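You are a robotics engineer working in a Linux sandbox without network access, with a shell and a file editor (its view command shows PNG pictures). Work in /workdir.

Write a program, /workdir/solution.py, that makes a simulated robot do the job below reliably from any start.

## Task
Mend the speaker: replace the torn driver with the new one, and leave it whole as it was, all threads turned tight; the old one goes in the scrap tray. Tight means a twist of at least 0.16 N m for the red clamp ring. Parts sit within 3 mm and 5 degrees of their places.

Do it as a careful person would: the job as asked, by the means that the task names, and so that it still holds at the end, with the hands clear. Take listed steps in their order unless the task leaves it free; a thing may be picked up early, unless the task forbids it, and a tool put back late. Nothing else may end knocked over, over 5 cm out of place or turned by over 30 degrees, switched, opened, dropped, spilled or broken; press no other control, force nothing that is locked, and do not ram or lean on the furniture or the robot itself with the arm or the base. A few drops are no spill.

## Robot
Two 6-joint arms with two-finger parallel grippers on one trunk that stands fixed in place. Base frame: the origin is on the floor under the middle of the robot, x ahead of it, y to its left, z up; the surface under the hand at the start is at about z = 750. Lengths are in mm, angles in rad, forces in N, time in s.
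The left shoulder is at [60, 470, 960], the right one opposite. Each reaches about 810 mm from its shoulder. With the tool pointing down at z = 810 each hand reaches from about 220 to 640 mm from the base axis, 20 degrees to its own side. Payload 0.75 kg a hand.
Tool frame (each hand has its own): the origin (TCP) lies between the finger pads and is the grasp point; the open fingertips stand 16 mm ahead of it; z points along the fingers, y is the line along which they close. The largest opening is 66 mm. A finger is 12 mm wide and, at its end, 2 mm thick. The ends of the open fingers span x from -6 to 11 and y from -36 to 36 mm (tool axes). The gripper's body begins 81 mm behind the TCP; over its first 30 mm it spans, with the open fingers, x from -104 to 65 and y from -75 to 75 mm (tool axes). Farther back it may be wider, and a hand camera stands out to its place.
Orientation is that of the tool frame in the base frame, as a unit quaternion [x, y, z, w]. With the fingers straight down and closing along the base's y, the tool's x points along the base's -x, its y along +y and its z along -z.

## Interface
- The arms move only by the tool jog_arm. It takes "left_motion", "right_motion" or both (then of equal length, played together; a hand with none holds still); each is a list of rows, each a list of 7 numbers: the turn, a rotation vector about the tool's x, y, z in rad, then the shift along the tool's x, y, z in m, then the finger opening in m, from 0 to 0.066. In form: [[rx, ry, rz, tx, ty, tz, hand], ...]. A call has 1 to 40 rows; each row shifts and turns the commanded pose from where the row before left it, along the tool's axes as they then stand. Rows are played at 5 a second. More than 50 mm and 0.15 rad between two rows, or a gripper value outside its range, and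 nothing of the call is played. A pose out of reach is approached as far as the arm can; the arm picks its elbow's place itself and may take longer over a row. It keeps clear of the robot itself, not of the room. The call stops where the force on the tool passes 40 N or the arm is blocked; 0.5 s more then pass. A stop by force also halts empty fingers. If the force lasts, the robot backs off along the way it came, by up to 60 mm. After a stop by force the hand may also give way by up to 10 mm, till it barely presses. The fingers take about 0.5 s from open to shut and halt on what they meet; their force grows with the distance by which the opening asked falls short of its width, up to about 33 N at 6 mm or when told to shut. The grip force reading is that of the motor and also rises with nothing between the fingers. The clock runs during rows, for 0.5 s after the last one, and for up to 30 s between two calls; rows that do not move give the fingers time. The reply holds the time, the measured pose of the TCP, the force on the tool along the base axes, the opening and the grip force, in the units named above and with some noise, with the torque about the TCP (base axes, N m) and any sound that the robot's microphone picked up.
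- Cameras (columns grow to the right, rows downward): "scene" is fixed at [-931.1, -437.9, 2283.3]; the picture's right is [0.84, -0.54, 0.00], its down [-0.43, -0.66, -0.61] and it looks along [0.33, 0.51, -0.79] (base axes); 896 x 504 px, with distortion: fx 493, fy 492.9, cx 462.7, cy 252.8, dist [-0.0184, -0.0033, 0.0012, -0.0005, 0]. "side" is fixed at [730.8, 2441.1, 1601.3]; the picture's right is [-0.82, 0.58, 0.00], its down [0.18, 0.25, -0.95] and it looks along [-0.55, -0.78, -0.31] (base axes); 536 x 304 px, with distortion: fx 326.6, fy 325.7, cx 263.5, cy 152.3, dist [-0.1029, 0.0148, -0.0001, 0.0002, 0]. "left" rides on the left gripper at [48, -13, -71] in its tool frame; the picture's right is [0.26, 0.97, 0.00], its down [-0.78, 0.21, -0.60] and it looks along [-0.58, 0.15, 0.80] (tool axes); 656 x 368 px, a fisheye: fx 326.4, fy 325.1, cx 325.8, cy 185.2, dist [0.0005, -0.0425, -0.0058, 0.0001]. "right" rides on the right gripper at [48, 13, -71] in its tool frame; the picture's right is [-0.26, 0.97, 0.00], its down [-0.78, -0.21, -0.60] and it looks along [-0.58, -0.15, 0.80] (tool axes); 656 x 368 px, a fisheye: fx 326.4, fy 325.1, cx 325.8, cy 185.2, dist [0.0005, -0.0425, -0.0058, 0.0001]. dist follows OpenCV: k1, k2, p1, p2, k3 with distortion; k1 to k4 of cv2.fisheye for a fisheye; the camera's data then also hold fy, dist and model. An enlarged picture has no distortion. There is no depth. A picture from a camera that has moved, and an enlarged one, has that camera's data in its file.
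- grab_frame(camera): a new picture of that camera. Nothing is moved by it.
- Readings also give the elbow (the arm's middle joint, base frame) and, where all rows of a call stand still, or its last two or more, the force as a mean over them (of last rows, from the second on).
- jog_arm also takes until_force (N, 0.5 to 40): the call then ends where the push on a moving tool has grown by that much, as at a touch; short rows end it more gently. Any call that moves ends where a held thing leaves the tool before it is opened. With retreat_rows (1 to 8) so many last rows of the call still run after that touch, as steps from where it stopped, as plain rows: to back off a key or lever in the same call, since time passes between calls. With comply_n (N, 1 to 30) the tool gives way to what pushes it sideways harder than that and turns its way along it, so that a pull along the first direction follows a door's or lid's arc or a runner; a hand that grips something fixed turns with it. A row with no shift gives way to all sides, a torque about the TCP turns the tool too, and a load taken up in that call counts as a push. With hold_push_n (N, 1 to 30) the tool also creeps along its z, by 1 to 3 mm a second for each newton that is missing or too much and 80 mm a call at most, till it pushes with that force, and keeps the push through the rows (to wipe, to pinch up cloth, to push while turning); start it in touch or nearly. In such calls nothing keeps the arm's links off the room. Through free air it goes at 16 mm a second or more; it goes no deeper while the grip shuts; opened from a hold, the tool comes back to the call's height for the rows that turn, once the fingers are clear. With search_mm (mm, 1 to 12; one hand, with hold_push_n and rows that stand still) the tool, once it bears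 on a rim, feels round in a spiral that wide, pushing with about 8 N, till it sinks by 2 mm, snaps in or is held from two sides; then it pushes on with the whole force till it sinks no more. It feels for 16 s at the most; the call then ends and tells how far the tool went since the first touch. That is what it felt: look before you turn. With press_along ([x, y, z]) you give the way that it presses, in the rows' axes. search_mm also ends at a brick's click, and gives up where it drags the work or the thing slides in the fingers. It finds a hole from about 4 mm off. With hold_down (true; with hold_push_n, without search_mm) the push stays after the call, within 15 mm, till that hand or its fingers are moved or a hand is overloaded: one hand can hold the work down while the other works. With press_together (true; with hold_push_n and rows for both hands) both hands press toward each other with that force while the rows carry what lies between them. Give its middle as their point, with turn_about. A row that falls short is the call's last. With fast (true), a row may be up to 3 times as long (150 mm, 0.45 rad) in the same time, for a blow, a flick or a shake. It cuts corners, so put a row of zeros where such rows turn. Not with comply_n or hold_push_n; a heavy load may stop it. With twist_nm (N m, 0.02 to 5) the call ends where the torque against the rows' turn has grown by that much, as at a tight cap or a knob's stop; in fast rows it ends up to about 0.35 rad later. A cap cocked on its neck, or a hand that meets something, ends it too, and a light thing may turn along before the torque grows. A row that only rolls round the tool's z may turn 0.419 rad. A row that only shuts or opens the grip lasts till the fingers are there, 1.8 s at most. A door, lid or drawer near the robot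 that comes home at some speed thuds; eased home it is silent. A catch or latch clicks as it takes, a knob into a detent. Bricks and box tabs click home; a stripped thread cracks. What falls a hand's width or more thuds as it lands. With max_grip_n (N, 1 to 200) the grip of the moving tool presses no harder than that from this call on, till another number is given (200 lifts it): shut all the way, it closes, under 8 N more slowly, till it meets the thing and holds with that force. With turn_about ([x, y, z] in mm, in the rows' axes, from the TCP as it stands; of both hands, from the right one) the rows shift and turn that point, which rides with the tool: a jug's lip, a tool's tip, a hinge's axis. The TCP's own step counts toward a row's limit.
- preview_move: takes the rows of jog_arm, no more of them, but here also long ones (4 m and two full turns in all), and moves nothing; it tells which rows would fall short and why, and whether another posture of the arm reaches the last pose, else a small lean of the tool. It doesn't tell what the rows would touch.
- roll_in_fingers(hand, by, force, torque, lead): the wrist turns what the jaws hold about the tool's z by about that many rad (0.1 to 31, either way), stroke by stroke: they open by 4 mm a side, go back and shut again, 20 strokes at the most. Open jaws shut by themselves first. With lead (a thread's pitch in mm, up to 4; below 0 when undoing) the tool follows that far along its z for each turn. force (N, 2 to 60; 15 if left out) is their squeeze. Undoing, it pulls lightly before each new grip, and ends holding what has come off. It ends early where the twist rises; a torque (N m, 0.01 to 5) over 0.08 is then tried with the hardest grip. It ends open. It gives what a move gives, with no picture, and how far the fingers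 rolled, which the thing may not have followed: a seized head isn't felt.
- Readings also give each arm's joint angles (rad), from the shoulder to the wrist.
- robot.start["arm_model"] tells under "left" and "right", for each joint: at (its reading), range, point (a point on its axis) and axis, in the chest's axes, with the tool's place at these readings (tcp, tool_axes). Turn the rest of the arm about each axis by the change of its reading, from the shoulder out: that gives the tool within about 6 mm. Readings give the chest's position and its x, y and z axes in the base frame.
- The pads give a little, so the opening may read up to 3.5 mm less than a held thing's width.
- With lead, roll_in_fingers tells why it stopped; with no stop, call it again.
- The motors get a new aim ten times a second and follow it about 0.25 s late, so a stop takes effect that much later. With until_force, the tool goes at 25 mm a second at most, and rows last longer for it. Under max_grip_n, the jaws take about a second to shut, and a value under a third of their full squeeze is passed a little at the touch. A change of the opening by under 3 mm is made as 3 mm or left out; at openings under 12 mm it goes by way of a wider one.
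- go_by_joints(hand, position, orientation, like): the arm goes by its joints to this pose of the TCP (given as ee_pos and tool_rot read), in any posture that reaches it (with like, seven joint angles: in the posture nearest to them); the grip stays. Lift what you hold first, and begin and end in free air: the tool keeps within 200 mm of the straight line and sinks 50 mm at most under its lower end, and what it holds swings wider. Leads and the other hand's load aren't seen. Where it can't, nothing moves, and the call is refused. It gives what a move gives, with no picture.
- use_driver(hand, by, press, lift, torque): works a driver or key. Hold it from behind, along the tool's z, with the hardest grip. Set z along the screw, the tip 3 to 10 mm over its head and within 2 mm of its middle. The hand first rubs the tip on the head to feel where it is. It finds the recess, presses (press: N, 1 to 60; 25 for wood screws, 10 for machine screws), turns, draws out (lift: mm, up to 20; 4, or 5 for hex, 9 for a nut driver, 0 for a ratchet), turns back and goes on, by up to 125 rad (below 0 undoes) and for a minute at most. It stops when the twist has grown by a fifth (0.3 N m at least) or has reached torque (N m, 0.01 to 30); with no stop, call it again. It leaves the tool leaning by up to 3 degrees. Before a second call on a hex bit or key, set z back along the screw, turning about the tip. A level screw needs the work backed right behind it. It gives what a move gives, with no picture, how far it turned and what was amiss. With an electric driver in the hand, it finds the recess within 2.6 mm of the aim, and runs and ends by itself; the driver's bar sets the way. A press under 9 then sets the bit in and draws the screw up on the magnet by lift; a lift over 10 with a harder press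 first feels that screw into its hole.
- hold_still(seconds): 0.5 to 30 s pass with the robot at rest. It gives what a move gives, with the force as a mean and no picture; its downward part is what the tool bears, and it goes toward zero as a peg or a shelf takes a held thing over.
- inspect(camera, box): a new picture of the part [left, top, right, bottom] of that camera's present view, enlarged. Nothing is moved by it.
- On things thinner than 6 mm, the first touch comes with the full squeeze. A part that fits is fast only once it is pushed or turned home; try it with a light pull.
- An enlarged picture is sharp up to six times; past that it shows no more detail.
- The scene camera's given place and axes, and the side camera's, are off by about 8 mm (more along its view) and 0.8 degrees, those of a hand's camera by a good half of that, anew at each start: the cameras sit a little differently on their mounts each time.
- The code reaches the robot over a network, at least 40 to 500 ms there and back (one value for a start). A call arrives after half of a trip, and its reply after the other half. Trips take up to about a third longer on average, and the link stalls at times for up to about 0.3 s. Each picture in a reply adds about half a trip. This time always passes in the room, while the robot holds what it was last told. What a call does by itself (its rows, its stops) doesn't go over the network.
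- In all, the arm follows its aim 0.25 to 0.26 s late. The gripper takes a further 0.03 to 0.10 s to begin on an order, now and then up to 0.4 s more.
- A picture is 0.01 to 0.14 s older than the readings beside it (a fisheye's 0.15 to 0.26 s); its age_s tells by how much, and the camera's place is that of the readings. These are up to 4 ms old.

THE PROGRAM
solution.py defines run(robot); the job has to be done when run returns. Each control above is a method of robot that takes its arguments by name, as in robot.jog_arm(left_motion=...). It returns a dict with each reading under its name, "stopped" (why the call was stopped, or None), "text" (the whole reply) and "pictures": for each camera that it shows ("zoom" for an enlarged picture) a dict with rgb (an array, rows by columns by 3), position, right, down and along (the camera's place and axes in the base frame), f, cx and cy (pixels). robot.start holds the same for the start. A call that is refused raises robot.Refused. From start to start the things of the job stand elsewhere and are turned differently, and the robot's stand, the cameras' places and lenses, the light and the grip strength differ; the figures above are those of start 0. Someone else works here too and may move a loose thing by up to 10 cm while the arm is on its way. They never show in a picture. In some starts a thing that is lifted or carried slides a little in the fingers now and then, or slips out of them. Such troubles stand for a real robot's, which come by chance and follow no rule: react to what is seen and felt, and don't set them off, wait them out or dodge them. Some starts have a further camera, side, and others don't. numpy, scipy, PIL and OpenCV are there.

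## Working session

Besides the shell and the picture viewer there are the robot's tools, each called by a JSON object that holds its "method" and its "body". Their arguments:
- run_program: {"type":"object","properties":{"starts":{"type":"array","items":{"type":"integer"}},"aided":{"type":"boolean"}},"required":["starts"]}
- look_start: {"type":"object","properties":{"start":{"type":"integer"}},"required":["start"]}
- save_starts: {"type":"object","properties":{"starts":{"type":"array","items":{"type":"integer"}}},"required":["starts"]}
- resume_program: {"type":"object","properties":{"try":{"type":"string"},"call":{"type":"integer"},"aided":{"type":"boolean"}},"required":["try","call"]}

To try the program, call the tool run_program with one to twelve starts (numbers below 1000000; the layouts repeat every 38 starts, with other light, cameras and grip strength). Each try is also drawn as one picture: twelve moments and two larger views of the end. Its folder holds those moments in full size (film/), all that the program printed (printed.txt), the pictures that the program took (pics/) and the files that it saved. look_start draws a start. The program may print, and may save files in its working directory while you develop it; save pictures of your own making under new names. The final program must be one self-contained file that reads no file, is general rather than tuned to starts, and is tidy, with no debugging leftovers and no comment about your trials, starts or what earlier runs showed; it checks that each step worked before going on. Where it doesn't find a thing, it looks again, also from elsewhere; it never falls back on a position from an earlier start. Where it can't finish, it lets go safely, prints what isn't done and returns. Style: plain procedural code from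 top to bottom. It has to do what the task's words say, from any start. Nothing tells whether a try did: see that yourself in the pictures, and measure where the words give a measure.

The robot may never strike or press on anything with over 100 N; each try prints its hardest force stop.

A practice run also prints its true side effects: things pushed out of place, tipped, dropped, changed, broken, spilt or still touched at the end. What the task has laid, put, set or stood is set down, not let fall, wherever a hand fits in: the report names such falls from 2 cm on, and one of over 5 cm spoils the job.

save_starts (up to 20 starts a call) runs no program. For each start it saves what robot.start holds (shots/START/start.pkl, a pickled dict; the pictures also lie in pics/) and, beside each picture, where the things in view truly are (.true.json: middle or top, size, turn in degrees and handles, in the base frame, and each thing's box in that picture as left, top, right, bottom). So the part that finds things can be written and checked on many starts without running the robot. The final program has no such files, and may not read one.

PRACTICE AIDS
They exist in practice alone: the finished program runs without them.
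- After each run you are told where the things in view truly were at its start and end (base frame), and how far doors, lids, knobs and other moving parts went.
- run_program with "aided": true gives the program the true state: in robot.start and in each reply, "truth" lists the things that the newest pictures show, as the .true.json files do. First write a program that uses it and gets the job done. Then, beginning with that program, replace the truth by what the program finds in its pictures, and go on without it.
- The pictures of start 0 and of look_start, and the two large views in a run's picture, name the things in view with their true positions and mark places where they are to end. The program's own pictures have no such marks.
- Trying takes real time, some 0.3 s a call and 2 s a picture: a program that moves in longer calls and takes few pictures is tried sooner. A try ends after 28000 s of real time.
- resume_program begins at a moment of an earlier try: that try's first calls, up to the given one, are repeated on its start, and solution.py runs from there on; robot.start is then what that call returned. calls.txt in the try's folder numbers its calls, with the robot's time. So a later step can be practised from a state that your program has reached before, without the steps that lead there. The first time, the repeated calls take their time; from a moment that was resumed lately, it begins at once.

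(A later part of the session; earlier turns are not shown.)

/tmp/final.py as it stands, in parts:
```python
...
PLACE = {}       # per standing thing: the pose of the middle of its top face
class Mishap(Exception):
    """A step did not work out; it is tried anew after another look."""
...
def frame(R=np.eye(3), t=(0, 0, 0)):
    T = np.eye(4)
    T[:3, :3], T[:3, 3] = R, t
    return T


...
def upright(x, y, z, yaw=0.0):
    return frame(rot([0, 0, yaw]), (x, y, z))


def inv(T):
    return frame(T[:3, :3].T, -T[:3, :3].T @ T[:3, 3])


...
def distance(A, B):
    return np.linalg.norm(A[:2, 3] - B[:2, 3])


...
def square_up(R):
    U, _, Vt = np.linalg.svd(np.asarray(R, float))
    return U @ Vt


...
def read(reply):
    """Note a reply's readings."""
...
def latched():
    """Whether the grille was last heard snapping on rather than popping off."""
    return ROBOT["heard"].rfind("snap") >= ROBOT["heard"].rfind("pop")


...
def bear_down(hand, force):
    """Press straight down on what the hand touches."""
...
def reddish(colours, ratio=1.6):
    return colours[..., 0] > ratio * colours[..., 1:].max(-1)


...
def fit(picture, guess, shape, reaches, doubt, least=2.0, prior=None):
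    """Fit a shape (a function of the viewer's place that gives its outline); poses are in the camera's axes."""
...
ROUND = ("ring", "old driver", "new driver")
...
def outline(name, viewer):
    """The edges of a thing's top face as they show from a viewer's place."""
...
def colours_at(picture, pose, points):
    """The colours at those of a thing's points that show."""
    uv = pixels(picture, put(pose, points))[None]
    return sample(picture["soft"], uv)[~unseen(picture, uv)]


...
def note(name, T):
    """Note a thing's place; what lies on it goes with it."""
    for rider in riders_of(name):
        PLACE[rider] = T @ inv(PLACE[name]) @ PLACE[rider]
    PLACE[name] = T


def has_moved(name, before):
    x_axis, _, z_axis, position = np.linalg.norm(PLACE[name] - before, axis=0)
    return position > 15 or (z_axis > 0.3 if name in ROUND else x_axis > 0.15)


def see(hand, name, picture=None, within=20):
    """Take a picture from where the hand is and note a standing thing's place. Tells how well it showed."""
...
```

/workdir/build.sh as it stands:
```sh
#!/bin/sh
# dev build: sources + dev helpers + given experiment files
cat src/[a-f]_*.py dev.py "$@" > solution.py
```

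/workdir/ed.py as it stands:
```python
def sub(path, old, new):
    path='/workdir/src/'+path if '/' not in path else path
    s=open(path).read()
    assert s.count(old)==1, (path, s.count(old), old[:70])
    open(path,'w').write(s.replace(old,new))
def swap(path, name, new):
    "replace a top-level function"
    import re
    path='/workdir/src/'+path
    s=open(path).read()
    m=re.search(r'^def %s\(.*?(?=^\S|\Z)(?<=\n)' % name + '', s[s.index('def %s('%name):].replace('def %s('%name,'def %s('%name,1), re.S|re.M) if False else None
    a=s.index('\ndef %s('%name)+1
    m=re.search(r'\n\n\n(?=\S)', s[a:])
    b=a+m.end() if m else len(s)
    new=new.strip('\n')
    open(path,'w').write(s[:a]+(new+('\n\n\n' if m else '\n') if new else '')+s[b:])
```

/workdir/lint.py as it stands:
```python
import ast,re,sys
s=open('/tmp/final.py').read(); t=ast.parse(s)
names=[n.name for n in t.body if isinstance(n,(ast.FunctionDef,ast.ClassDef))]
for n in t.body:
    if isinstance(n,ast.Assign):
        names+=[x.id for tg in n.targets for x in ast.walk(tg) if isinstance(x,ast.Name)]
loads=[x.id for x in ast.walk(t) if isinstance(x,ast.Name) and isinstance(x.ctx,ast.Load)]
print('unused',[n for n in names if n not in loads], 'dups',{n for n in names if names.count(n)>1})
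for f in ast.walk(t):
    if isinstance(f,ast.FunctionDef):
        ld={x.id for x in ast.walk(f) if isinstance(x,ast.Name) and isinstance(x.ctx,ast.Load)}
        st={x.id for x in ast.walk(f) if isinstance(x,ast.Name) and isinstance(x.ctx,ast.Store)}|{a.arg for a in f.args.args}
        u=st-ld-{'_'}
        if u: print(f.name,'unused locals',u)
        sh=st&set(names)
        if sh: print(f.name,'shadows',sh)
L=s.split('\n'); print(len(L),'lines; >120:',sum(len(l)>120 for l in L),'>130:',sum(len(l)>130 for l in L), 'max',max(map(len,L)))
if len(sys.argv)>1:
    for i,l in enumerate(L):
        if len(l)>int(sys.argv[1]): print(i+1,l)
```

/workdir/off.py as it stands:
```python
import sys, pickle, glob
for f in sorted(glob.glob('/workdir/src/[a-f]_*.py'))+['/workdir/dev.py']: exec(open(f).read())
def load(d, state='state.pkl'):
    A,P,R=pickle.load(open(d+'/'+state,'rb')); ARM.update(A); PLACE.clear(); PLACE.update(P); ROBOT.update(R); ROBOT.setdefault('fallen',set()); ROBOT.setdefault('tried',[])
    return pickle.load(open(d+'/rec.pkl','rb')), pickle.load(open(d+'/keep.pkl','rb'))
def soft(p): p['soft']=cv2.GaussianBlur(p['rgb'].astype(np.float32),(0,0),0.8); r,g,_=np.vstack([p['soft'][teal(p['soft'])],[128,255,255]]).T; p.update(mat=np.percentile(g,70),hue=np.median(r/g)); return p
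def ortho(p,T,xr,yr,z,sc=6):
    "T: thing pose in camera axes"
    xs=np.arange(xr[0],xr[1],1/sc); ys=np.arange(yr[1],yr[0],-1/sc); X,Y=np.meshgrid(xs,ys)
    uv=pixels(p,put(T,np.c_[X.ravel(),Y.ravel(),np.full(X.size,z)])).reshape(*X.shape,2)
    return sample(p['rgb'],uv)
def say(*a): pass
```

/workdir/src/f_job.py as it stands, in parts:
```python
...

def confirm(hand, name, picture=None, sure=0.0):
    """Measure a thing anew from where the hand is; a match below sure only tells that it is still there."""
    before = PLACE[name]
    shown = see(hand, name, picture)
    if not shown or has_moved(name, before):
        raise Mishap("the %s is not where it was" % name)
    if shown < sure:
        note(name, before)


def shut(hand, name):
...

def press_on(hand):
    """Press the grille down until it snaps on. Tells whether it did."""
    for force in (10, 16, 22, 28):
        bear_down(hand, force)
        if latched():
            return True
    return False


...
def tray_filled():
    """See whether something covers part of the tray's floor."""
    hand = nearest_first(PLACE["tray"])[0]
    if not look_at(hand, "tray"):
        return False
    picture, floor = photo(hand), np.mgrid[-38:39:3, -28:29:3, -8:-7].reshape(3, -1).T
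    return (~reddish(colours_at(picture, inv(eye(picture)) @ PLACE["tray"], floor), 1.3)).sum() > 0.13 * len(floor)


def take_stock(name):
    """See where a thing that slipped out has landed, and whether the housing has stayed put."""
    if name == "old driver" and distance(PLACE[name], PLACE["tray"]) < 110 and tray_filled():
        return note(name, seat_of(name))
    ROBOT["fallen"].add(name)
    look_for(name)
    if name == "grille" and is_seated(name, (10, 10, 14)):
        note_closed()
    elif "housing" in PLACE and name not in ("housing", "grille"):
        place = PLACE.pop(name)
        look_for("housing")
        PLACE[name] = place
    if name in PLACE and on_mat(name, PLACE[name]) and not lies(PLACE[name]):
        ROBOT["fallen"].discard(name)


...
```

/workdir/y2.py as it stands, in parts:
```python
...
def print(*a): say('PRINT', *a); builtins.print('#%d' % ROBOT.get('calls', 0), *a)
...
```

View /tmp/m.png

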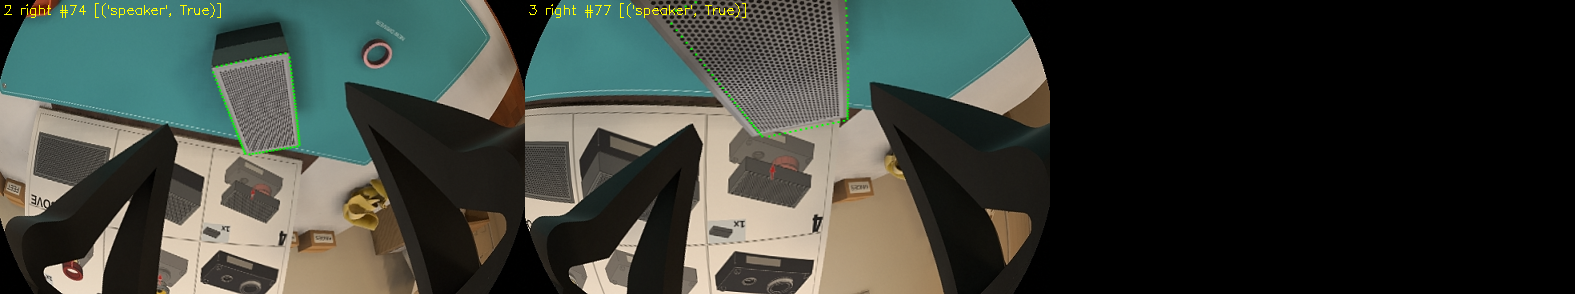

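```bash
cd /workdir && cat > t3.py <<'EOF'
import glob,re,numpy as np
for f in sorted(glob.glob('runs/0[23][0-9]_start*/log.txt')):
    L=open(f).read().split('\n'); out=[]
    if any('DROP' in l for l in L): continue
    for i,l in enumerate(L):
        if 'PRINT' in l and ('has moved' in l or 'not where' in l):
            d=next((L[k] for k in range(i,max(0,i-40),-1) if 'detect' in L[k]),'')
            m=re.search(r'detect (.*?) pic \d+ (\S+) .*moved \[(.*)\]',d)
            if m: out.append('%s %s %s %.0f'%('M' if 'moved' in l else 'N',m.group(1)[:3],m.group(2),np.linalg.norm([float(x) for x in m.group(3).split()])))
    if out: print(f[5:-8].replace('start',''),'|'.join(out[:4]),end=' ;; ')
EOF
python t3.py
```

```text
028_0 M new 0.88 94 ;; 028_1 N rin 0.87 146|M hou 0.73 22 ;; 028_3 N rin 0.93 61|M hou 0.84 28|M rin 0.95 16|M old 1.00 43 ;; 029_2 M old 0.92 55 ;; 029_6 M gri 0.92 53 ;; 029_7 M spe 0.90 136 ;; 029_8 M hou 0.88 21 ;; 031_10 M new 1.00 65 ;; 031_8 M gri 1.00 70 ;; 031_9 N spe 0.82 21|M spe 1.00 22|N spe 0.71 19|M spe 1.00 20 ;; 033_7 N new 0.88 1|N new 0.89 1|N new 0.92 0|N new 0.86 1 ;; 034_16 M hou 0.96 33 ;; 034_18 M old 1.00 71 ;; 036_26 M old 1.00 78 ;; 036_31 M old 0.97 92 ;; 036_34 M old 0.99 19|M hou 0.98 18 ;; 039_41 M new 0.99 63 ;; 039_43 M rin 0.81 86 ;; 039_44 M new 0.88 89 ;; 039_45 M new 0.87 60 ;; 
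```

```bash
cd /workdir && python - <<'EOF'
from ed import *
F='f_job.py'
swap(F,'confirm','''
def confirm(hand, name, picture=None, sure=0.0):
    """Measure a thing anew from where the hand is; a match below sure only tells that it is still there."""
    before = PLACE[name]
    shown = see(hand, name, picture)
    if shown < sure and (distance(before, PLACE[name]) < 30 if name not in ROUND else not has_moved(name, before)):
        note(name, before)
    if not shown or has_moved(name, before):
        raise Mishap("the %s is not where it was" % name)
''')
swap(F,'press_on','''
def press_on(hand):
    """Press the grille down until it snaps on. Tells whether it did."""
    for force in (10, 16, 22, 28):
        if bear_down(hand, force)["stopped"] or latched():
            break
    return latched()
''')
EOF
cat src/[a-f]_*.py > /tmp/final.py; python lint.py 120; grep -n "confirm(" src/f_job.py; grep -hE "bear (10|16|22|28)" runs/03[469]_start*/log.txt | awk '{print $3}' | sort | uniq -c
```

```text
unused ['run'] dups set()
2168 lines; >120: 0 >130: 0 max 120
14:def confirm(hand, name, picture=None, sure=0.0):
48:    confirm(hand, name, None, 0.7 if name in ROUND else 0.85)
132:            confirm(hand, "housing", picture, 0.85)
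157:    confirm(hand, name, None, 0.7)
214:                confirm(hand, "housing", None, 0.85)
333:    confirm(hand, "ring")
473:            confirm(hand, "speaker", None, 0.68)
539:        confirm(hand, "tray")
     29 10
     29 16
      8 22
```

```bash
cd /workdir && python - <<'EOF'
from ed import *
F='f_job.py'
sub(F,'''    if shown < sure and (distance(before, PLACE[name]) < 30 if name not in ROUND else not has_moved(name, before)):
''','''    astray = name in ("speaker", "grille") and distance(before, PLACE[name]) < 30   # the rows of holes mislead a fit
    if shown < sure and (astray or not has_moved(name, before)):
''')
EOF
cat src/[a-f]_*.py > /tmp/final.py; python lint.py 120; cp -r src old/src_ctx9b; cp /tmp/final.py solution.py; python -c "import solution"; grep -n "#" solution.py | grep -v "^.*# ---" | cut -c1-150 | head -60
```

```text
unused ['run'] dups set()
2169 lines; >120: 0 >130: 0 max 120
16:MAT = 757.0      # height of the work mat
17:TRAVEL = 865.0   # from this height on an empty hand passes over everything on the mat
19:ROBOT = {}       # the robot and its newest readings
20:ARM = {}         # per hand: kinematics, calibration, last command, what it holds
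21:PLACE = {}       # per standing thing: the pose of the middle of its top face
128:SPAN, REACH = 606.0, 588.0   # from shoulder to wrist: with the arm straight, and at most in work
221:# The joints are soft and stick. Each is commanded a little ahead of where it is to go.
223:PLAY = np.array([[-2, 3], [-46, -3], [-14, 3], [-4, 4], [-8, 3], [-4, 4]]) / 1000  # backward, forward
224:STIFFNESS = np.array([90, 200, 200, 12, 40, 11.0])                                # N m per rad
225:FINE = [0, 1, 4, 5]                                                               # waist, shoulder, wrist, roll
287:        if reply["stopped"]:   # each arm's command is then its pose at the stop, with its sag made up for
540:    picture.update(mat=np.percentile(green, 70), hue=np.median(red / green))   # the mat's brightness and colour
558:# An outline is a table of edge samples: point, tangent, outward direction, and the
559:# mix of red, green and blue that grows from inside to outside.
667:# A hand's fault holds six joint offsets, six sags and what is left of its camera's misplacement.
725:         "magnet": 23}                   # as they read in the fingers
727:BOSS = -22.0                             # the threaded boss lies this far along the housing
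728:SEAT = {"new driver": ("housing", shift(BOSS, 0, 19)),  # what takes a part, and where the part's top lies from its top
732:AREA = (250, 650, -460, 360)             # the part of the table that is searched: x from, to, y from, to
1128:# Overview poses for the left hand (x, y, z, heading, lean); the right hand's are mirrored.
1224:    if has_moved("speaker", spot_pose(last)):   # either the arms are that far apart, or the speaker was moved meanwhile
1253:# How far the fingertips go down a thing's sides, where along a box they may, and how wide they open for it.
1293:    shapes += [("ring", T @ shift(BOSS, 0, 10)) for name, T in shapes if name == "housing"]   # the bare boss
1557:    astray = name in ("speaker", "grille") and distance(before, PLACE[name]) < 30   # the rows of holes mislead a fit
1622:    margin = 18 if arm["holds"] in ("speaker", "housing") else 10   # the arm sags under these
1857:STROKE = 2.7   # the wrist rolls this far either way
1858:FREE = 4.8     # the ring rests this far above its seat where its thread begins
1978:# Each step does what is left of it, so that it can be begun anew after a mishap.
```

{"method": "run_program", "body": {"starts": [89,90,91,92,93,94,95,96,97,98,99,100], "aided": false}}

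```text
start 89: the program ran to its end; ended at 744 s after 405 calls; force stops 0; side effects: none; picture: runs/045_start89/film.png
truly, at the start (base frame, mm): black speaker housing middle [494.0, 101.0, 777.0], turned -125.0 degrees; new driver middle [396.0, 193.0, 769.0], turned -168.0 degrees; grey speaker grille middle [494.0, 101.0, 800.0], turned -125.0 degrees; scrap top [413.0, -225.0, 761.0], turned -88.0 degrees; teal kit board middle [437.0, -14.0, 758.0], turned -88.0 degrees; scrap tray middle [413.0, -225.0, 768.0], turned -88.0 degrees; yellow cloth middle [704.0, 422.0, 772.0], its own corners [[594.0, 391.0, 751.0], [717.0, 386.0, 751.0], [748.0, 503.0, 751.0], [675.0, 368.0, 772.0]], 18% lying open; leaflet middle [726.0, -3.0, 883.0], turned -90.0 degrees
truly, at the end (base frame, mm): black speaker housing middle [495.0, 100.0, 777.0], turned -124.0 degrees; grey speaker grille middle [495.0, 100.0, 800.0], turned -124.0 degrees; torn driver middle [416.0, -224.0, 773.0], turned -121.0 degrees; scrap top [413.0, -224.0, 761.0], turned -88.0 degrees; scrap tray middle [413.0, -224.0, 768.0], turned -88.0 degrees; teal kit board middle [437.0, -14.0, 758.0], turned -88.0 degrees; yellow cloth middle [704.0, 422.0, 772.0], its own corners [[594.0, 391.0, 751.0], [717.0, 386.0, 751.0], [748.0, 503.0, 751.0], [675.0, 368.0, 772.0]], 18% lying open
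The speaker is mended.

start 90: the program ran to its end; ended at 791 s after 430 calls; force stops 0; side effects: none; picture: runs/045_start90/film.png
truly, at the start (base frame, mm): black speaker housing middle [454.0, 36.0, 777.0], turned -124.0 degrees; new driver middle [501.0, 167.0, 769.0], turned 164.0 degrees; grey speaker grille middle [454.0, 36.0, 800.0], turned -124.0 degrees; scrap top [403.0, -216.0, 761.0], turned -92.0 degrees; teal kit board middle [439.0, -6.0, 758.0], turned -92.0 degrees; scrap tray middle [403.0, -216.0, 768.0], turned -92.0 degrees; leaflet middle [737.0, -1.0, 883.0], turned -89.0 degrees
truly, at the end (base frame, mm): black speaker housing middle [454.0, 34.0, 777.0], turned -124.0 degrees; grey speaker grille middle [454.0, 34.0, 800.0], turned -125.0 degrees; torn driver middle [406.0, -214.0, 773.0], turned -52.0 degrees; scrap top [404.0, -215.0, 761.0], turned -92.0 degrees; scrap tray middle [404.0, -215.0, 768.0], turned -92.0 degrees; teal kit board middle [439.0, -6.0, 758.0], turned -92.0 degrees; yellow cloth middle [704.0, 422.0, 772.0], its own corners [[594.0, 391.0, 751.0], [718.0, 385.0, 751.0], [748.0, 502.0, 751.0], [675.0, 368.0, 772.0]], 18% lying open
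Once more: the ring slipped out of the fingers
The speaker is mended.

start 91: the program ran to its end; ended at 907 s after 463 calls; force stops 0; side effects: none; picture: runs/045_start91/film.png
truly, at the start (base frame, mm): black speaker housing middle [388.0, -17.0, 777.0], turned -113.0 degrees; new driver middle [346.0, 178.0, 769.0], turned 126.0 degrees; grey speaker grille middle [388.0, -17.0, 800.0], turned -113.0 degrees; scrap top [396.0, -215.0, 761.0], turned -91.0 degrees; scrap tray middle [396.0, -215.0, 768.0], turned -91.0 degrees; teal kit board middle [430.0, -5.0, 758.0], turned -91.0 degrees; leaflet middle [722.0, -21.0, 883.0], turned -91.0 degrees
truly, at the end (base frame, mm): black speaker housing middle [389.0, -18.0, 777.0], turned -113.0 degrees; grey speaker grille middle [389.0, -18.0, 800.0], turned -113.0 degrees; torn driver middle [398.0, -214.0, 773.0], turned -80.0 degrees; scrap top [396.0, -214.0, 761.0], turned -91.0 degrees; scrap tray middle [396.0, -214.0, 768.0], turned -91.0 degrees; teal kit board middle [430.0, -5.0, 758.0], turned -91.0 degrees; yellow cloth middle [704.0, 422.0, 772.0], its own corners [[594.0, 391.0, 751.0], [718.0, 385.0, 751.0], [748.0, 502.0, 751.0], [675.0, 368.0, 772.0]], 18% lying open
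Once more: the ring slipped out of the fingers
The speaker is mended.

start 92: the program ran to its end; ended at 1099 s after 463 calls; force stops 0; side effects: none; picture: runs/045_start92/film.png
truly, at the start (base frame, mm): black speaker housing middle [355.0, -15.0, 777.0], turned -121.0 degrees; new driver middle [358.0, 199.0, 769.0], turned 62.0 degrees; grey speaker grille middle [355.0, -15.0, 800.0], turned -121.0 degrees; scrap top [408.0, -222.0, 761.0], turned -89.0 degrees; scrap tray middle [408.0, -222.0, 768.0], turned -89.0 degrees; teal kit board middle [433.0, -11.0, 758.0], turned -89.0 degrees; leaflet middle [725.0, -7.0, 883.0], turned -88.0 degrees
truly, at the end (base frame, mm): black speaker housing middle [355.0, -14.0, 777.0], turned -121.0 degrees; grey speaker grille middle [355.0, -14.0, 800.0], turned -121.0 degrees; torn driver middle [410.0, -220.0, 773.0], turned -104.0 degrees; scrap top [408.0, -222.0, 761.0], turned -89.0 degrees; scrap tray middle [408.0, -222.0, 768.0], turned -89.0 degrees; teal kit board middle [433.0, -11.0, 758.0], turned -89.0 degrees; yellow cloth middle [704.0, 422.0, 772.0], its own corners [[594.0, 391.0, 751.0], [718.0, 385.0, 751.0], [748.0, 502.0, 751.0], [675.0, 368.0, 772.0]], 18% lying open
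Once more: the old driver is not where it was
Once more: the old driver has moved
The speaker is mended.

start 93: the program ran to its end; ended at 764 s after 410 calls; force stops 0; side effects: none; picture: runs/045_start93/film.png
truly, at the start (base frame, mm): black speaker housing middle [360.0, -41.0, 777.0], turned -117.0 degrees; new driver middle [344.0, 197.0, 769.0], turned 104.0 degrees; grey speaker grille middle [360.0, -41.0, 800.0], turned -117.0 degrees; scrap top [414.0, -212.0, 761.0], turned -89.0 degrees; scrap tray middle [414.0, -212.0, 768.0], turned -89.0 degrees; teal kit board middle [442.0, -2.0, 758.0], turned -89.0 degrees
truly, at the end (base frame, mm): black speaker housing middle [361.0, -42.0, 777.0], turned -117.0 degrees; new driver middle [371.0, -22.0, 794.0], turned 72.0 degrees; red clamp ring middle [370.0, -22.0, 800.0], turned -103.0 degrees; grey speaker grille middle [361.0, -42.0, 800.0], turned -116.0 degrees; torn driver middle [415.0, -210.0, 773.0], turned -109.0 degrees; scrap top [415.0, -212.0, 761.0], turned -89.0 degrees; scrap tray middle [415.0, -212.0, 768.0], turned -89.0 degrees; teal kit board middle [442.0, -2.0, 758.0], turned -89.0 degrees; yellow cloth middle [704.0, 422.0, 772.0], its own corners [[594.0, 391.0, 751.0], [717.0, 386.0, 751.0], [748.0, 503.0, 751.0], [675.0, 368.0, 772.0]], 18% lying open
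Once more: the new driver slipped out of the fingers
The speaker is mended.

start 94: the program ran to its end; ended at 832 s after 439 calls; force stops 1, the hardest at 44 N; side effects: none; picture: runs/045_start94/film.png
truly, at the start (base frame, mm): black speaker housing middle [388.0, 45.0, 777.0], turned -71.0 degrees; new driver middle [455.0, 211.0, 769.0], turned 51.0 degrees; grey speaker grille middle [388.0, 45.0, 800.0], turned -71.0 degrees; scrap top [418.0, -215.0, 761.0], turned -90.0 degrees; scrap tray middle [418.0, -215.0, 768.0], turned -90.0 degrees; teal kit board middle [448.0, -5.0, 758.0], turned -90.0 degrees; leaflet middle [724.0, -3.0, 883.0], turned -91.0 degrees
truly, at the end (base frame, mm): black speaker housing middle [387.0, 48.0, 777.0], turned -71.0 degrees; grey speaker grille middle [387.0, 48.0, 800.0], turned -72.0 degrees; torn driver middle [420.0, -213.0, 773.0], turned -76.0 degrees; scrap top [418.0, -215.0, 761.0], turned -90.0 degrees; scrap tray middle [418.0, -215.0, 768.0], turned -90.0 degrees; teal kit board middle [448.0, -5.0, 758.0], turned -90.0 degrees; yellow cloth middle [704.0, 422.0, 772.0], its own corners [[594.0, 391.0, 751.0], [717.0, 386.0, 751.0], [748.0, 503.0, 751.0], [675.0, 368.0, 772.0]], 18% lying open
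truly, parts that move: spares box lid flap turns from 90 (shut) to 0 (open) degrees: 0 at the start, 0 to 0 on the way, 0 at the end; spares box lid turns from 90 (shut) to 0 (open) degrees: -0 at the start, -0 to -0 on the way, -0 at the end
Once more: the left hand ran into something
Once more: the grille has moved
The speaker is mended.

start 95: the program ran to its end; ended at 837 s after 444 calls; force stops 0; side effects: none; picture: runs/045_start95/film.png
truly, at the start (base frame, mm): black speaker housing middle [393.0, 69.0, 777.0], turned -125.0 degrees; new driver middle [375.0, -40.0, 769.0], turned 24.0 degrees; grey speaker grille middle [393.0, 69.0, 800.0], turned -125.0 degrees; scrap top [410.0, -211.0, 761.0], turned -90.0 degrees; teal kit board middle [440.0, -1.0, 758.0], turned -90.0 degrees; scrap tray middle [410.0, -211.0, 768.0], turned -90.0 degrees
truly, at the end (base frame, mm): black speaker housing middle [393.0, 70.0, 777.0], turned -125.0 degrees; grey speaker grille middle [393.0, 70.0, 800.0], turned -125.0 degrees; torn driver middle [411.0, -208.0, 773.0], turned -176.0 degrees; scrap top [410.0, -210.0, 761.0], turned -90.0 degrees; scrap tray middle [410.0, -210.0, 768.0], turned -90.0 degrees; teal kit board middle [440.0, -1.0, 758.0], turned -90.0 degrees; yellow cloth middle [704.0, 422.0, 772.0], its own corners [[594.0, 391.0, 751.0], [718.0, 385.0, 751.0], [748.0, 502.0, 751.0], [675.0, 368.0, 772.0]], 18% lying open
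truly, parts that move: spares box lid flap turns from 90 (shut) to 0 (open) degrees: 0 at the start, 0 to 0 on the way, 0 at the end; spares box lid turns from 90 (shut) to 0 (open) degrees: -0 at the start, -0 to -0 on the way, -0 at the end
Once more: the old driver is not where it was
Once more: the old driver has moved
The speaker is mended.

start 96: the program ran to its end; ended at 854 s after 440 calls; force stops 0; side effects: none; picture: runs/045_start96/film.png
truly, at the start (base frame, mm): black speaker housing middle [469.0, -47.0, 777.0], turned -126.0 degrees; new driver middle [375.0, 197.0, 769.0], turned 90.0 degrees; grey speaker grille middle [469.0, -47.0, 800.0], turned -126.0 degrees; scrap top [408.0, -207.0, 761.0], turned -89.0 degrees; teal kit board middle [435.0, 4.0, 758.0], turned -89.0 degrees; scrap tray middle [408.0, -207.0, 768.0], turned -89.0 degrees; leaflet middle [715.0, -9.0, 883.0], turned -91.0 degrees
truly, at the end (base frame, mm): black speaker housing middle [471.0, -45.0, 777.0], turned -126.0 degrees; grey speaker grille middle [471.0, -45.0, 800.0], turned -126.0 degrees; torn driver middle [410.0, -210.0, 773.0], turned -57.0 degrees; scrap top [408.0, -206.0, 761.0], turned -89.0 degrees; scrap tray middle [408.0, -206.0, 768.0], turned -89.0 degrees; teal kit board middle [435.0, 4.0, 758.0], turned -89.0 degrees; yellow cloth middle [704.0, 422.0, 772.0], its own corners [[594.0, 391.0, 751.0], [718.0, 385.0, 751.0], [748.0, 502.0, 751.0], [675.0, 368.0, 772.0]], 18% lying open
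truly, parts that move: spares box lid flap turns from 90 (shut) to 0 (open) degrees: 0 at the start, 0 to 0 on the way, 0 at the end; spares box left lid wing turns from 90 (shut) to 0 (open) degrees: 0 at the start, 0 to 0 on the way, 0 at the end; spares box lid turns from 90 (shut) to 0 (open) degrees: -0 at the start, -0 to -0 on the way, -0 at the end
The speaker is mended.

start 97: the program ran to its end; ended at 878 s after 442 calls; force stops 0; side effects: none; picture: runs/045_start97/film.png
truly, at the start (base frame, mm): black speaker housing middle [464.0, 77.0, 777.0], turned -49.0 degrees; new driver middle [364.0, -50.0, 769.0], turned 9.0 degrees; grey speaker grille middle [464.0, 77.0, 800.0], turned -49.0 degrees; scrap top [407.0, -206.0, 761.0], turned -90.0 degrees; scrap tray middle [407.0, -206.0, 768.0], turned -90.0 degrees; teal kit board middle [436.0, 5.0, 758.0], turned -90.0 degrees
truly, at the end (base frame, mm): black speaker housing middle [466.0, 78.0, 777.0], turned -50.0 degrees; grey speaker grille middle [466.0, 78.0, 800.0], turned -49.0 degrees; torn driver middle [409.0, -205.0, 773.0], turned -65.0 degrees; scrap top [408.0, -205.0, 761.0], turned -90.0 degrees; scrap tray middle [408.0, -205.0, 768.0], turned -90.0 degrees; teal kit board middle [436.0, 4.0, 758.0], turned -90.0 degrees; yellow cloth middle [704.0, 422.0, 772.0], its own corners [[594.0, 391.0, 751.0], [717.0, 386.0, 751.0], [748.0, 503.0, 751.0], [675.0, 368.0, 772.0]], 18% lying open
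Once more: the old driver slipped out of the fingers
The speaker is mended.

start 98: the program ran to its end; ended at 864 s after 422 calls; force stops 0; side effects: none; picture: runs/045_start98/film.png
truly, at the start (base frame, mm): black speaker housing middle [413.0, 30.0, 777.0], turned -80.0 degrees; new driver middle [328.0, 63.0, 769.0], turned -101.0 degrees; grey speaker grille middle [413.0, 30.0, 800.0], turned -80.0 degrees; scrap top [418.0, -215.0, 761.0], turned -90.0 degrees; scrap tray middle [418.0, -215.0, 768.0], turned -90.0 degrees; teal kit board middle [448.0, -5.0, 758.0], turned -90.0 degrees; leaflet middle [736.0, 2.0, 883.0], turned -87.0 degrees
truly, at the end (base frame, mm): black speaker housing middle [413.0, 28.0, 777.0], turned -80.0 degrees; grey speaker grille middle [413.0, 28.0, 800.0], turned -80.0 degrees; torn driver middle [421.0, -212.0, 773.0], turned -109.0 degrees; scrap top [418.0, -215.0, 761.0], turned -90.0 degrees; scrap tray middle [418.0, -215.0, 768.0], turned -90.0 degrees; teal kit board middle [448.0, -5.0, 758.0], turned -90.0 degrees; yellow cloth middle [704.0, 422.0, 772.0], its own corners [[594.0, 391.0, 751.0], [718.0, 385.0, 751.0], [748.0, 502.0, 751.0], [675.0, 368.0, 772.0]], 18% lying open
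The speaker is mended.

start 99: the program ran to its end; ended at 669 s after 258 calls; force stops 0; side effects: none; picture: runs/045_start99/film.png
truly, at the start (base frame, mm): black speaker housing middle [421.0, -69.0, 777.0], turned -137.0 degrees; new driver middle [328.0, 148.0, 769.0], turned 121.0 degrees; grey speaker grille middle [421.0, -69.0, 800.0], turned -137.0 degrees; scrap top [414.0, -223.0, 761.0], turned -89.0 degrees; scrap tray middle [414.0, -223.0, 768.0], turned -89.0 degrees; teal kit board middle [439.0, -12.0, 758.0], turned -89.0 degrees
truly, at the end (base frame, mm): black speaker housing middle [366.0, -69.0, 777.0], turned -87.0 degrees; new driver middle [328.0, 148.0, 769.0], turned 121.0 degrees; red clamp ring middle [460.0, -60.0, 766.0], turned -103.0 degrees; grey speaker grille middle [534.0, -147.0, 770.0], turned -96.0 degrees; torn driver middle [431.0, -235.0, 776.0], turned 124.0 degrees; scrap top [413.0, -221.0, 761.0], turned -89.0 degrees; scrap tray middle [413.0, -221.0, 768.0], turned -89.0 degrees; teal kit board middle [439.0, -12.0, 758.0], turned -89.0 degrees; yellow cloth middle [704.0, 422.0, 772.0], its own corners [[594.0, 391.0, 751.0], [717.0, 386.0, 751.0], [748.0, 503.0, 751.0], [675.0, 368.0, 772.0]], 18% lying open
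Once more: the old driver slipped out of the fingers
Stopped: the old driver is nowhere to be seen. Not done: put the torn driver in the scrap tray, put the new driver in, screw the clamp ring tight, press the grille on, put the speaker back, clear the hands.

start 100: the program ran to its end; ended at 741 s after 322 calls; force stops 0; side effects: none; picture: runs/045_start100/film.png
truly, at the start (base frame, mm): black speaker housing middle [380.0, -92.0, 777.0], turned -43.0 degrees; new driver middle [475.0, 52.0, 769.0], turned -115.0 degrees; grey speaker grille middle [380.0, -92.0, 800.0], turned -43.0 degrees; scrap top [418.0, -315.0, 761.0], turned -90.0 degrees; teal kit board middle [448.0, -105.0, 758.0], turned -90.0 degrees; scrap tray middle [418.0, -315.0, 768.0], turned -90.0 degrees; leaflet middle [733.0, -108.0, 883.0], turned -90.0 degrees
truly, at the end (base frame, mm): black speaker housing middle [383.0, -93.0, 777.0], turned -46.0 degrees; new driver middle [367.0, -77.0, 794.0], turned -96.0 degrees; grey speaker grille middle [383.0, -93.0, 800.0], turned -46.0 degrees; torn driver middle [418.0, -315.0, 773.0], turned -71.0 degrees; scrap top [418.0, -315.0, 761.0], turned -90.0 degrees; scrap tray middle [418.0, -315.0, 768.0], turned -90.0 degrees; teal kit board middle [448.0, -105.0, 758.0], turned -90.0 degrees; yellow cloth middle [704.0, 322.0, 772.0], its own corners [[594.0, 291.0, 751.0], [718.0, 285.0, 751.0], [748.0, 402.0, 751.0], [675.0, 268.0, 772.0]], 18% lying open
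The speaker is mended.
```

```bash
cd /workdir; ls runs/045_start99/pics | grep png | tail -42 | tr '\n' ' '; sed -n '180,215p' runs/045_start99/calls.txt | tr '\n' ';'
```

```text
114_right.png 135_right.png 138_right.png 147_right.png 149_right.png 152_right.png 162_right.png 166_right.png 174_right.png 184_right.png 195_right.png 201_right.png 202_right.png 207_right.png 215_right.png 218_right.png 221_right.png 227_right.png 236_right.png 237_right.png 239_right.png 241_right.png 244_right.png 248_left.png 251_left.png 253_left.png 255_left.png 259_right.png 261_right.png 263_right.png 267_left.png 269_left.png 272_left.png 275_right.png 277_right.png 280_right.png 283_left.png 285_left.png 288_left.png 291_right.png 293_right.png 295_right.png 180 370.9 s jog_arm;181 375.1 s jog_arm;182 375.2 s grab_frame;183 378.9 s jog_arm;184 379.0 s grab_frame;185 380.6 s jog_arm;186 382.0 s jog_arm;187 382.1 s grab_frame;188 383.8 s jog_arm;189 385.6 s jog_arm;190 386.8 s jog_arm;191 388.1 s jog_arm;192 389.6 s jog_arm;193 389.7 s grab_frame;194 392.0 s jog_arm;195 397.1 s jog_arm;196 398.1 s jog_arm;197 400.3 s jog_arm;198 401.1 s go_by_joints;199 404.6 s jog_arm;200 407.4 s jog_arm;201 407.5 s grab_frame;202 407.7 s grab_frame;203 409.0 s jog_arm;204 409.1 s grab_frame;205 418.0 s jog_arm;206 418.1 s grab_frame;207 429.8 s jog_arm;208 429.9 s grab_frame;209 437.1 s jog_arm;210 437.9 s go_by_joints;211 446.1 s jog_arm;212 446.2 s grab_frame;213 458.1 s jog_arm;214 458.1 s grab_frame;215 464.9 s jog_arm;
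```

View /workdir/runs/045_start99/film.png

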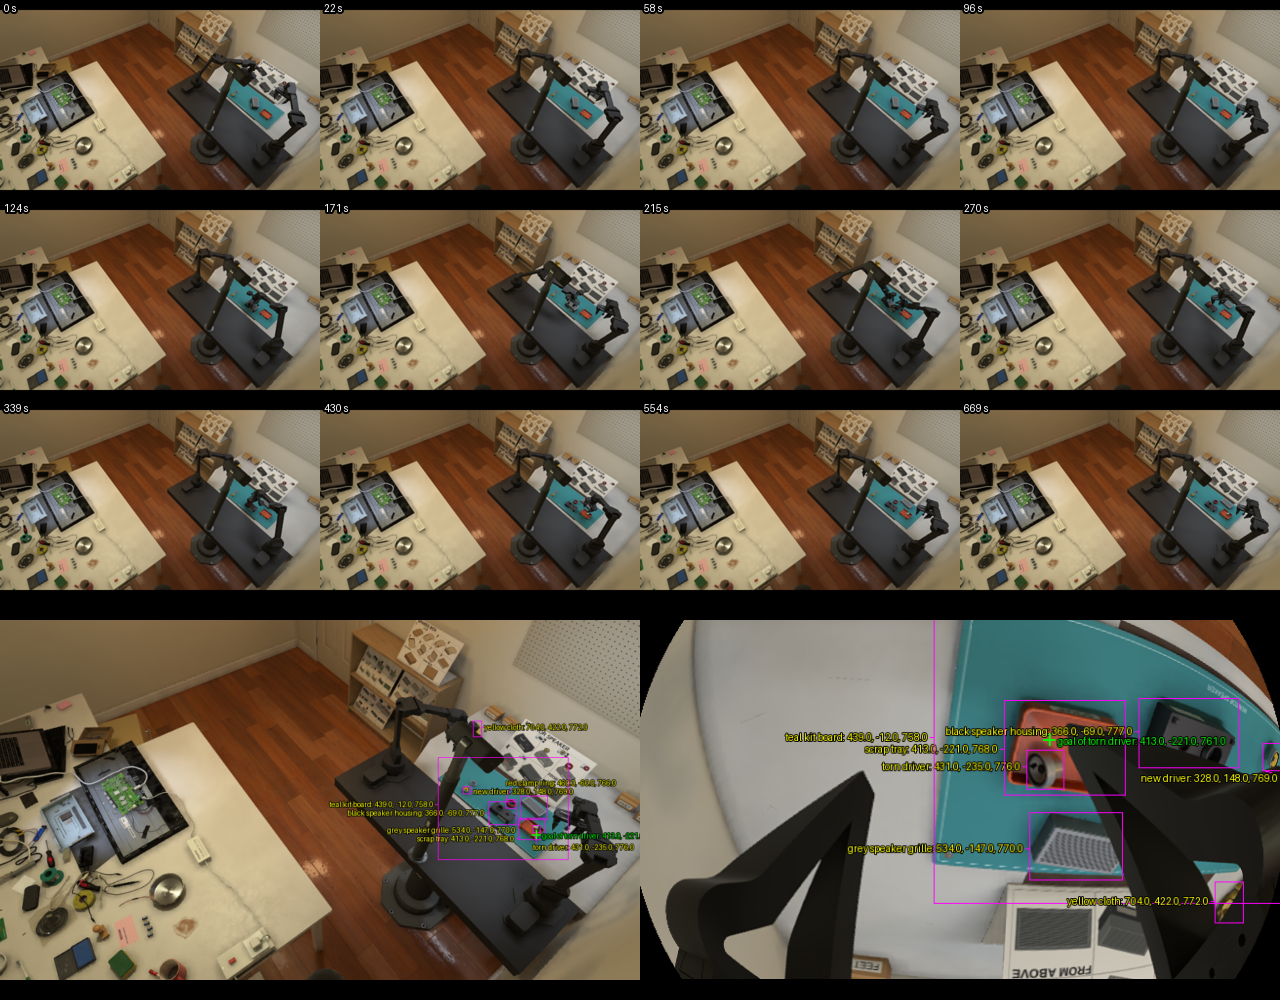

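```bash
cd /workdir && python - <<'EOF'
import cv2,numpy as np
d='runs/045_start99/pics/'
ims=[cv2.imread(d+n+'_right.png') for n in ('227','236','237','239')]
cv2.imwrite('/tmp/m.png',np.vstack([np.hstack(ims[:2]),np.hstack(ims[2:])]))
EOF
cat runs/045_start99/pics/237_right.json | head -c 900
```

```text
{"position": [322.7, -255.3, 954.2], "right": [-0.3146, 0.9483, 0.042], "down": [0.7602, 0.2253, 0.6093], "along": [0.5684, 0.2237, -0.7918], "f": 326.4, "cx": 325.8, "cy": 185.2, "fy": 325.1, "dist": [0.0005, -0.0425, -0.0058, 0.0001], "model": "fisheye", "age_s": 0.236}
```

View /tmp/m.png

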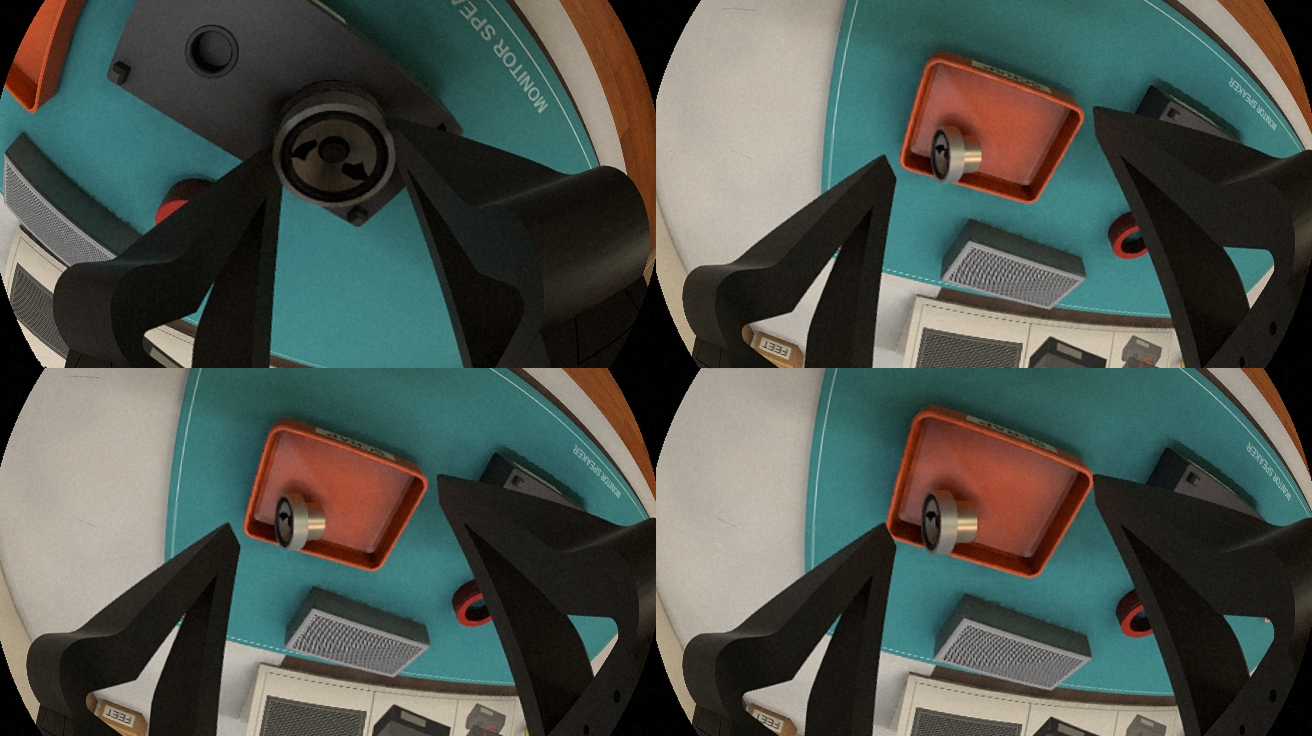

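```bash
cd /workdir && cat > t4.py <<'EOF'
exec(open('/workdir/off.py').read())
import json,os
floor=np.mgrid[-38:39:3, -28:29:3, -8:-7].reshape(3, -1).T
wide=np.mgrid[-43:44:2, -33:34:2, -4:-3].reshape(3, -1).T
def fr(p,pose):
    c=colours_at(p,pose,floor); w=colours_at(p,pose,wide)
    return len(w)/len(wide),[(~reddish(c,1.3)).sum()/len(floor)]+[(~reddish(w,r)).sum()/len(wide) for r in (1.3,1.4,1.5)]
E=[];Fu=[]
for d in sorted(glob.glob('runs/03[4689]_start*')):
    R,K=load(d)
    for p in K:
        t=p['truth'].get('scrap tray'); o=p['truth'].get('torn driver')
        if not t or p['hand']!='right' or p['width']<50 or p['call']<45: continue
        T=upright(*t['centre'][:2],779,np.radians(t['yaw'])); V=inv(p['eye'])@T
        if not 150<np.linalg.norm(V[:3,3])<300 or V[2,3]<0.8*np.linalg.norm(V[:3,3]): continue
        soft(p); r=fit(p,V,lambda v:outline('tray',v),(7,4,2,1,.7),[10,10,4,.02,.02,.1],2.5)
        if r['match']<0.7 or r['shown']<0.8: continue
        s,f=fr(p,r['pose'])
        if s<0.9: continue
        full=o and np.hypot(*(np.array(o['centre'][:2])-t['centre'][:2]))<45 and o['centre'][2]<785
        (Fu if full else E).append(f)
E=np.array(E);Fu=np.array(Fu)
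np.set_printoptions(precision=3)
print(len(E),np.percentile(E,[50,90,97,100],axis=0)); print(len(Fu),np.percentile(Fu,[0,10,50],axis=0))
j=json.load(open('runs/045_start99/pics/237_right.json')); p=dict(j,rgb=cv2.imread('runs/045_start99/pics/237_right.png')[:,:,::-1]); p['hidden']=np.zeros(p['rgb'].shape[:2],np.uint8); soft(p)
cam=frame(square_up(np.array([j['right'],j['down'],j['along']]).T),j['position'])
best=max((fit(p,inv(cam)@upright(413+x,-221+y,779,np.radians(-89)),lambda v:outline('tray',v),(7,4,2,1,.7),[20,20,20,.1,.1,.1],2.5) for x in (-15,0,15) for y in (-15,0,15)),key=lambda r:r['match'])
print(best['match'],fr(p,best['pose']))
EOF
timeout 550 python t4.py
```

```text
82 [[0.    0.    0.    0.   ]
 [0.    0.    0.    0.001]
 [0.    0.    0.001 0.003]
 [0.    0.    0.002 0.004]]
97 [[0.261 0.186 0.195 0.202]
 [0.266 0.193 0.199 0.205]
 [0.275 0.198 0.203 0.209]]
0.9666666666666667 (1.0, [np.float64(0.10526315789473684), np.float64(0.11764705882352941), np.float64(0.12299465240641712), np.float64(0.13435828877005349)])
```

```bash
cd /workdir && python - <<'EOF'
from ed import *
F='f_job.py'
sub(F,'> 0.13 * len(floor)','> 0.045 * len(floor)')
sub(F,'if name == "old driver" and distance(PLACE[name], PLACE["tray"]) < 110 and tray_filled():','if name == "old driver" and tray_filled():')
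EOF
grep -n "go_by" runs/045_start94/calls.txt | tr '\n' ';'; ls runs/045_start94/pics | grep png | tail -26 | tr '\n' ' '; grep -n grab runs/045_start94/calls.txt | tail -26 | cut -d: -f2| cut -d' ' -f1,2 | tr '\n' ';'
```

```text
1:1 1.7 s go_by_joints;3:3 7.0 s go_by_joints;348:348 676.2 s go_by_joints;368:368 708.1 s go_by_joints;381:381 732.4 s go_by_joints;438:438 827.4 s go_by_joints;325_left.png 341_left.png 350_left.png 360_left.png 376_left.png 396_left.png 397_left.png 400_left.png 403_left.png 406_left.png 409_left.png 418_left.png 422_left.png 425_left.png 432_left.png 435_left.png 438_left.png 441_left.png 449_left.png 452_left.png 463_left.png 465_left.png 468_left.png 473_left.png 476_left.png 484_left.png 282 553.3;297 577.7;306 595.4;315 617.4;330 653.1;350 681.8;351 682.0;353 685.3;356 688.8;359 694.9;362 698.7;371 718.1;374 721.5;377 727.6;384 742.4;387 745.9;390 752.4;393 756.3;400 765.6;403 772.8;414 791.8;416 795.0;419 798.7;423 805.3;426 809.7;434 823.4;
```

```bash
cd /workdir && python - <<'EOF'
import cv2,numpy as np
d='runs/045_start94/pics/'
ims=[cv2.resize(cv2.imread(d+n+'_left.png'),None,fx=.7,fy=.7) for n in ('400','403','406','409','418','422')]
cv2.imwrite('/tmp/m.png',np.vstack([np.hstack(ims[:3]),np.hstack(ims[3:])]))
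EOF
sed -n '356,372p' runs/045_start94/calls.txt | tr '\n' ';'
```

```text
356 688.8 s grab_frame;357 690.3 s jog_arm;358 694.7 s jog_arm;359 694.9 s grab_frame;360 696.8 s jog_arm;361 698.6 s jog_arm;362 698.7 s grab_frame;363 700.4 s jog_arm;364 702.7 s jog_arm;365 703.8 s jog_arm;366 704.6 s jog_arm;367 707.2 s jog_arm;368 708.1 s go_by_joints;369 713.3 s jog_arm;370 718.0 s jog_arm;371 718.1 s grab_frame;372 720.0 s jog_arm;
```

View /tmp/m.png

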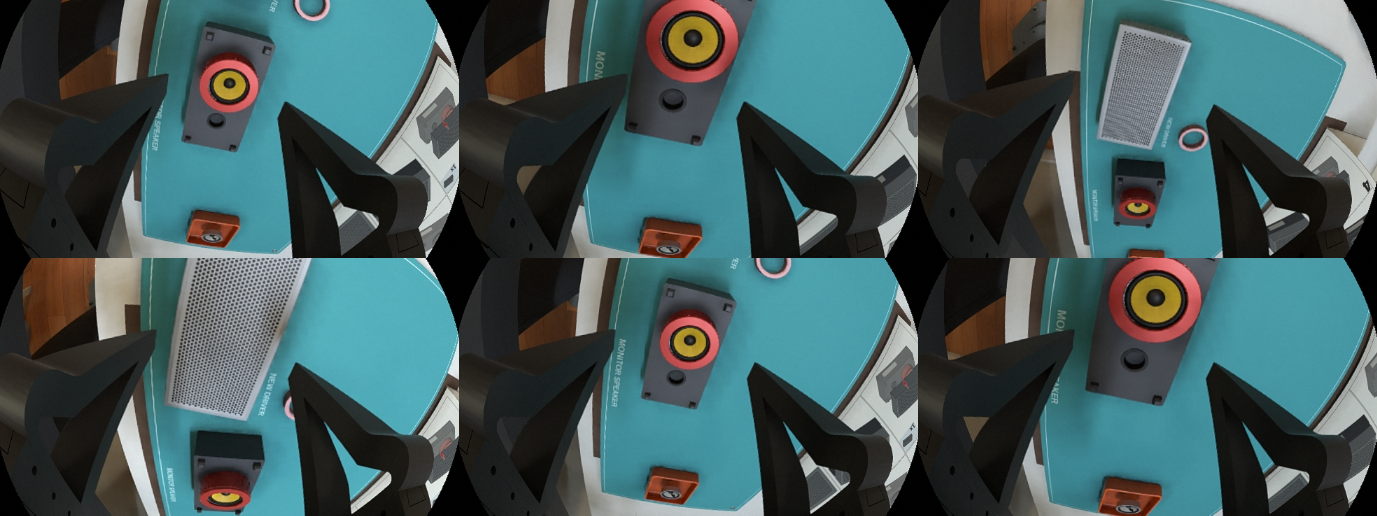

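```bash
cd /workdir && ./build.sh y2.py && python -c "import solution"
```

```text
(no output)
```

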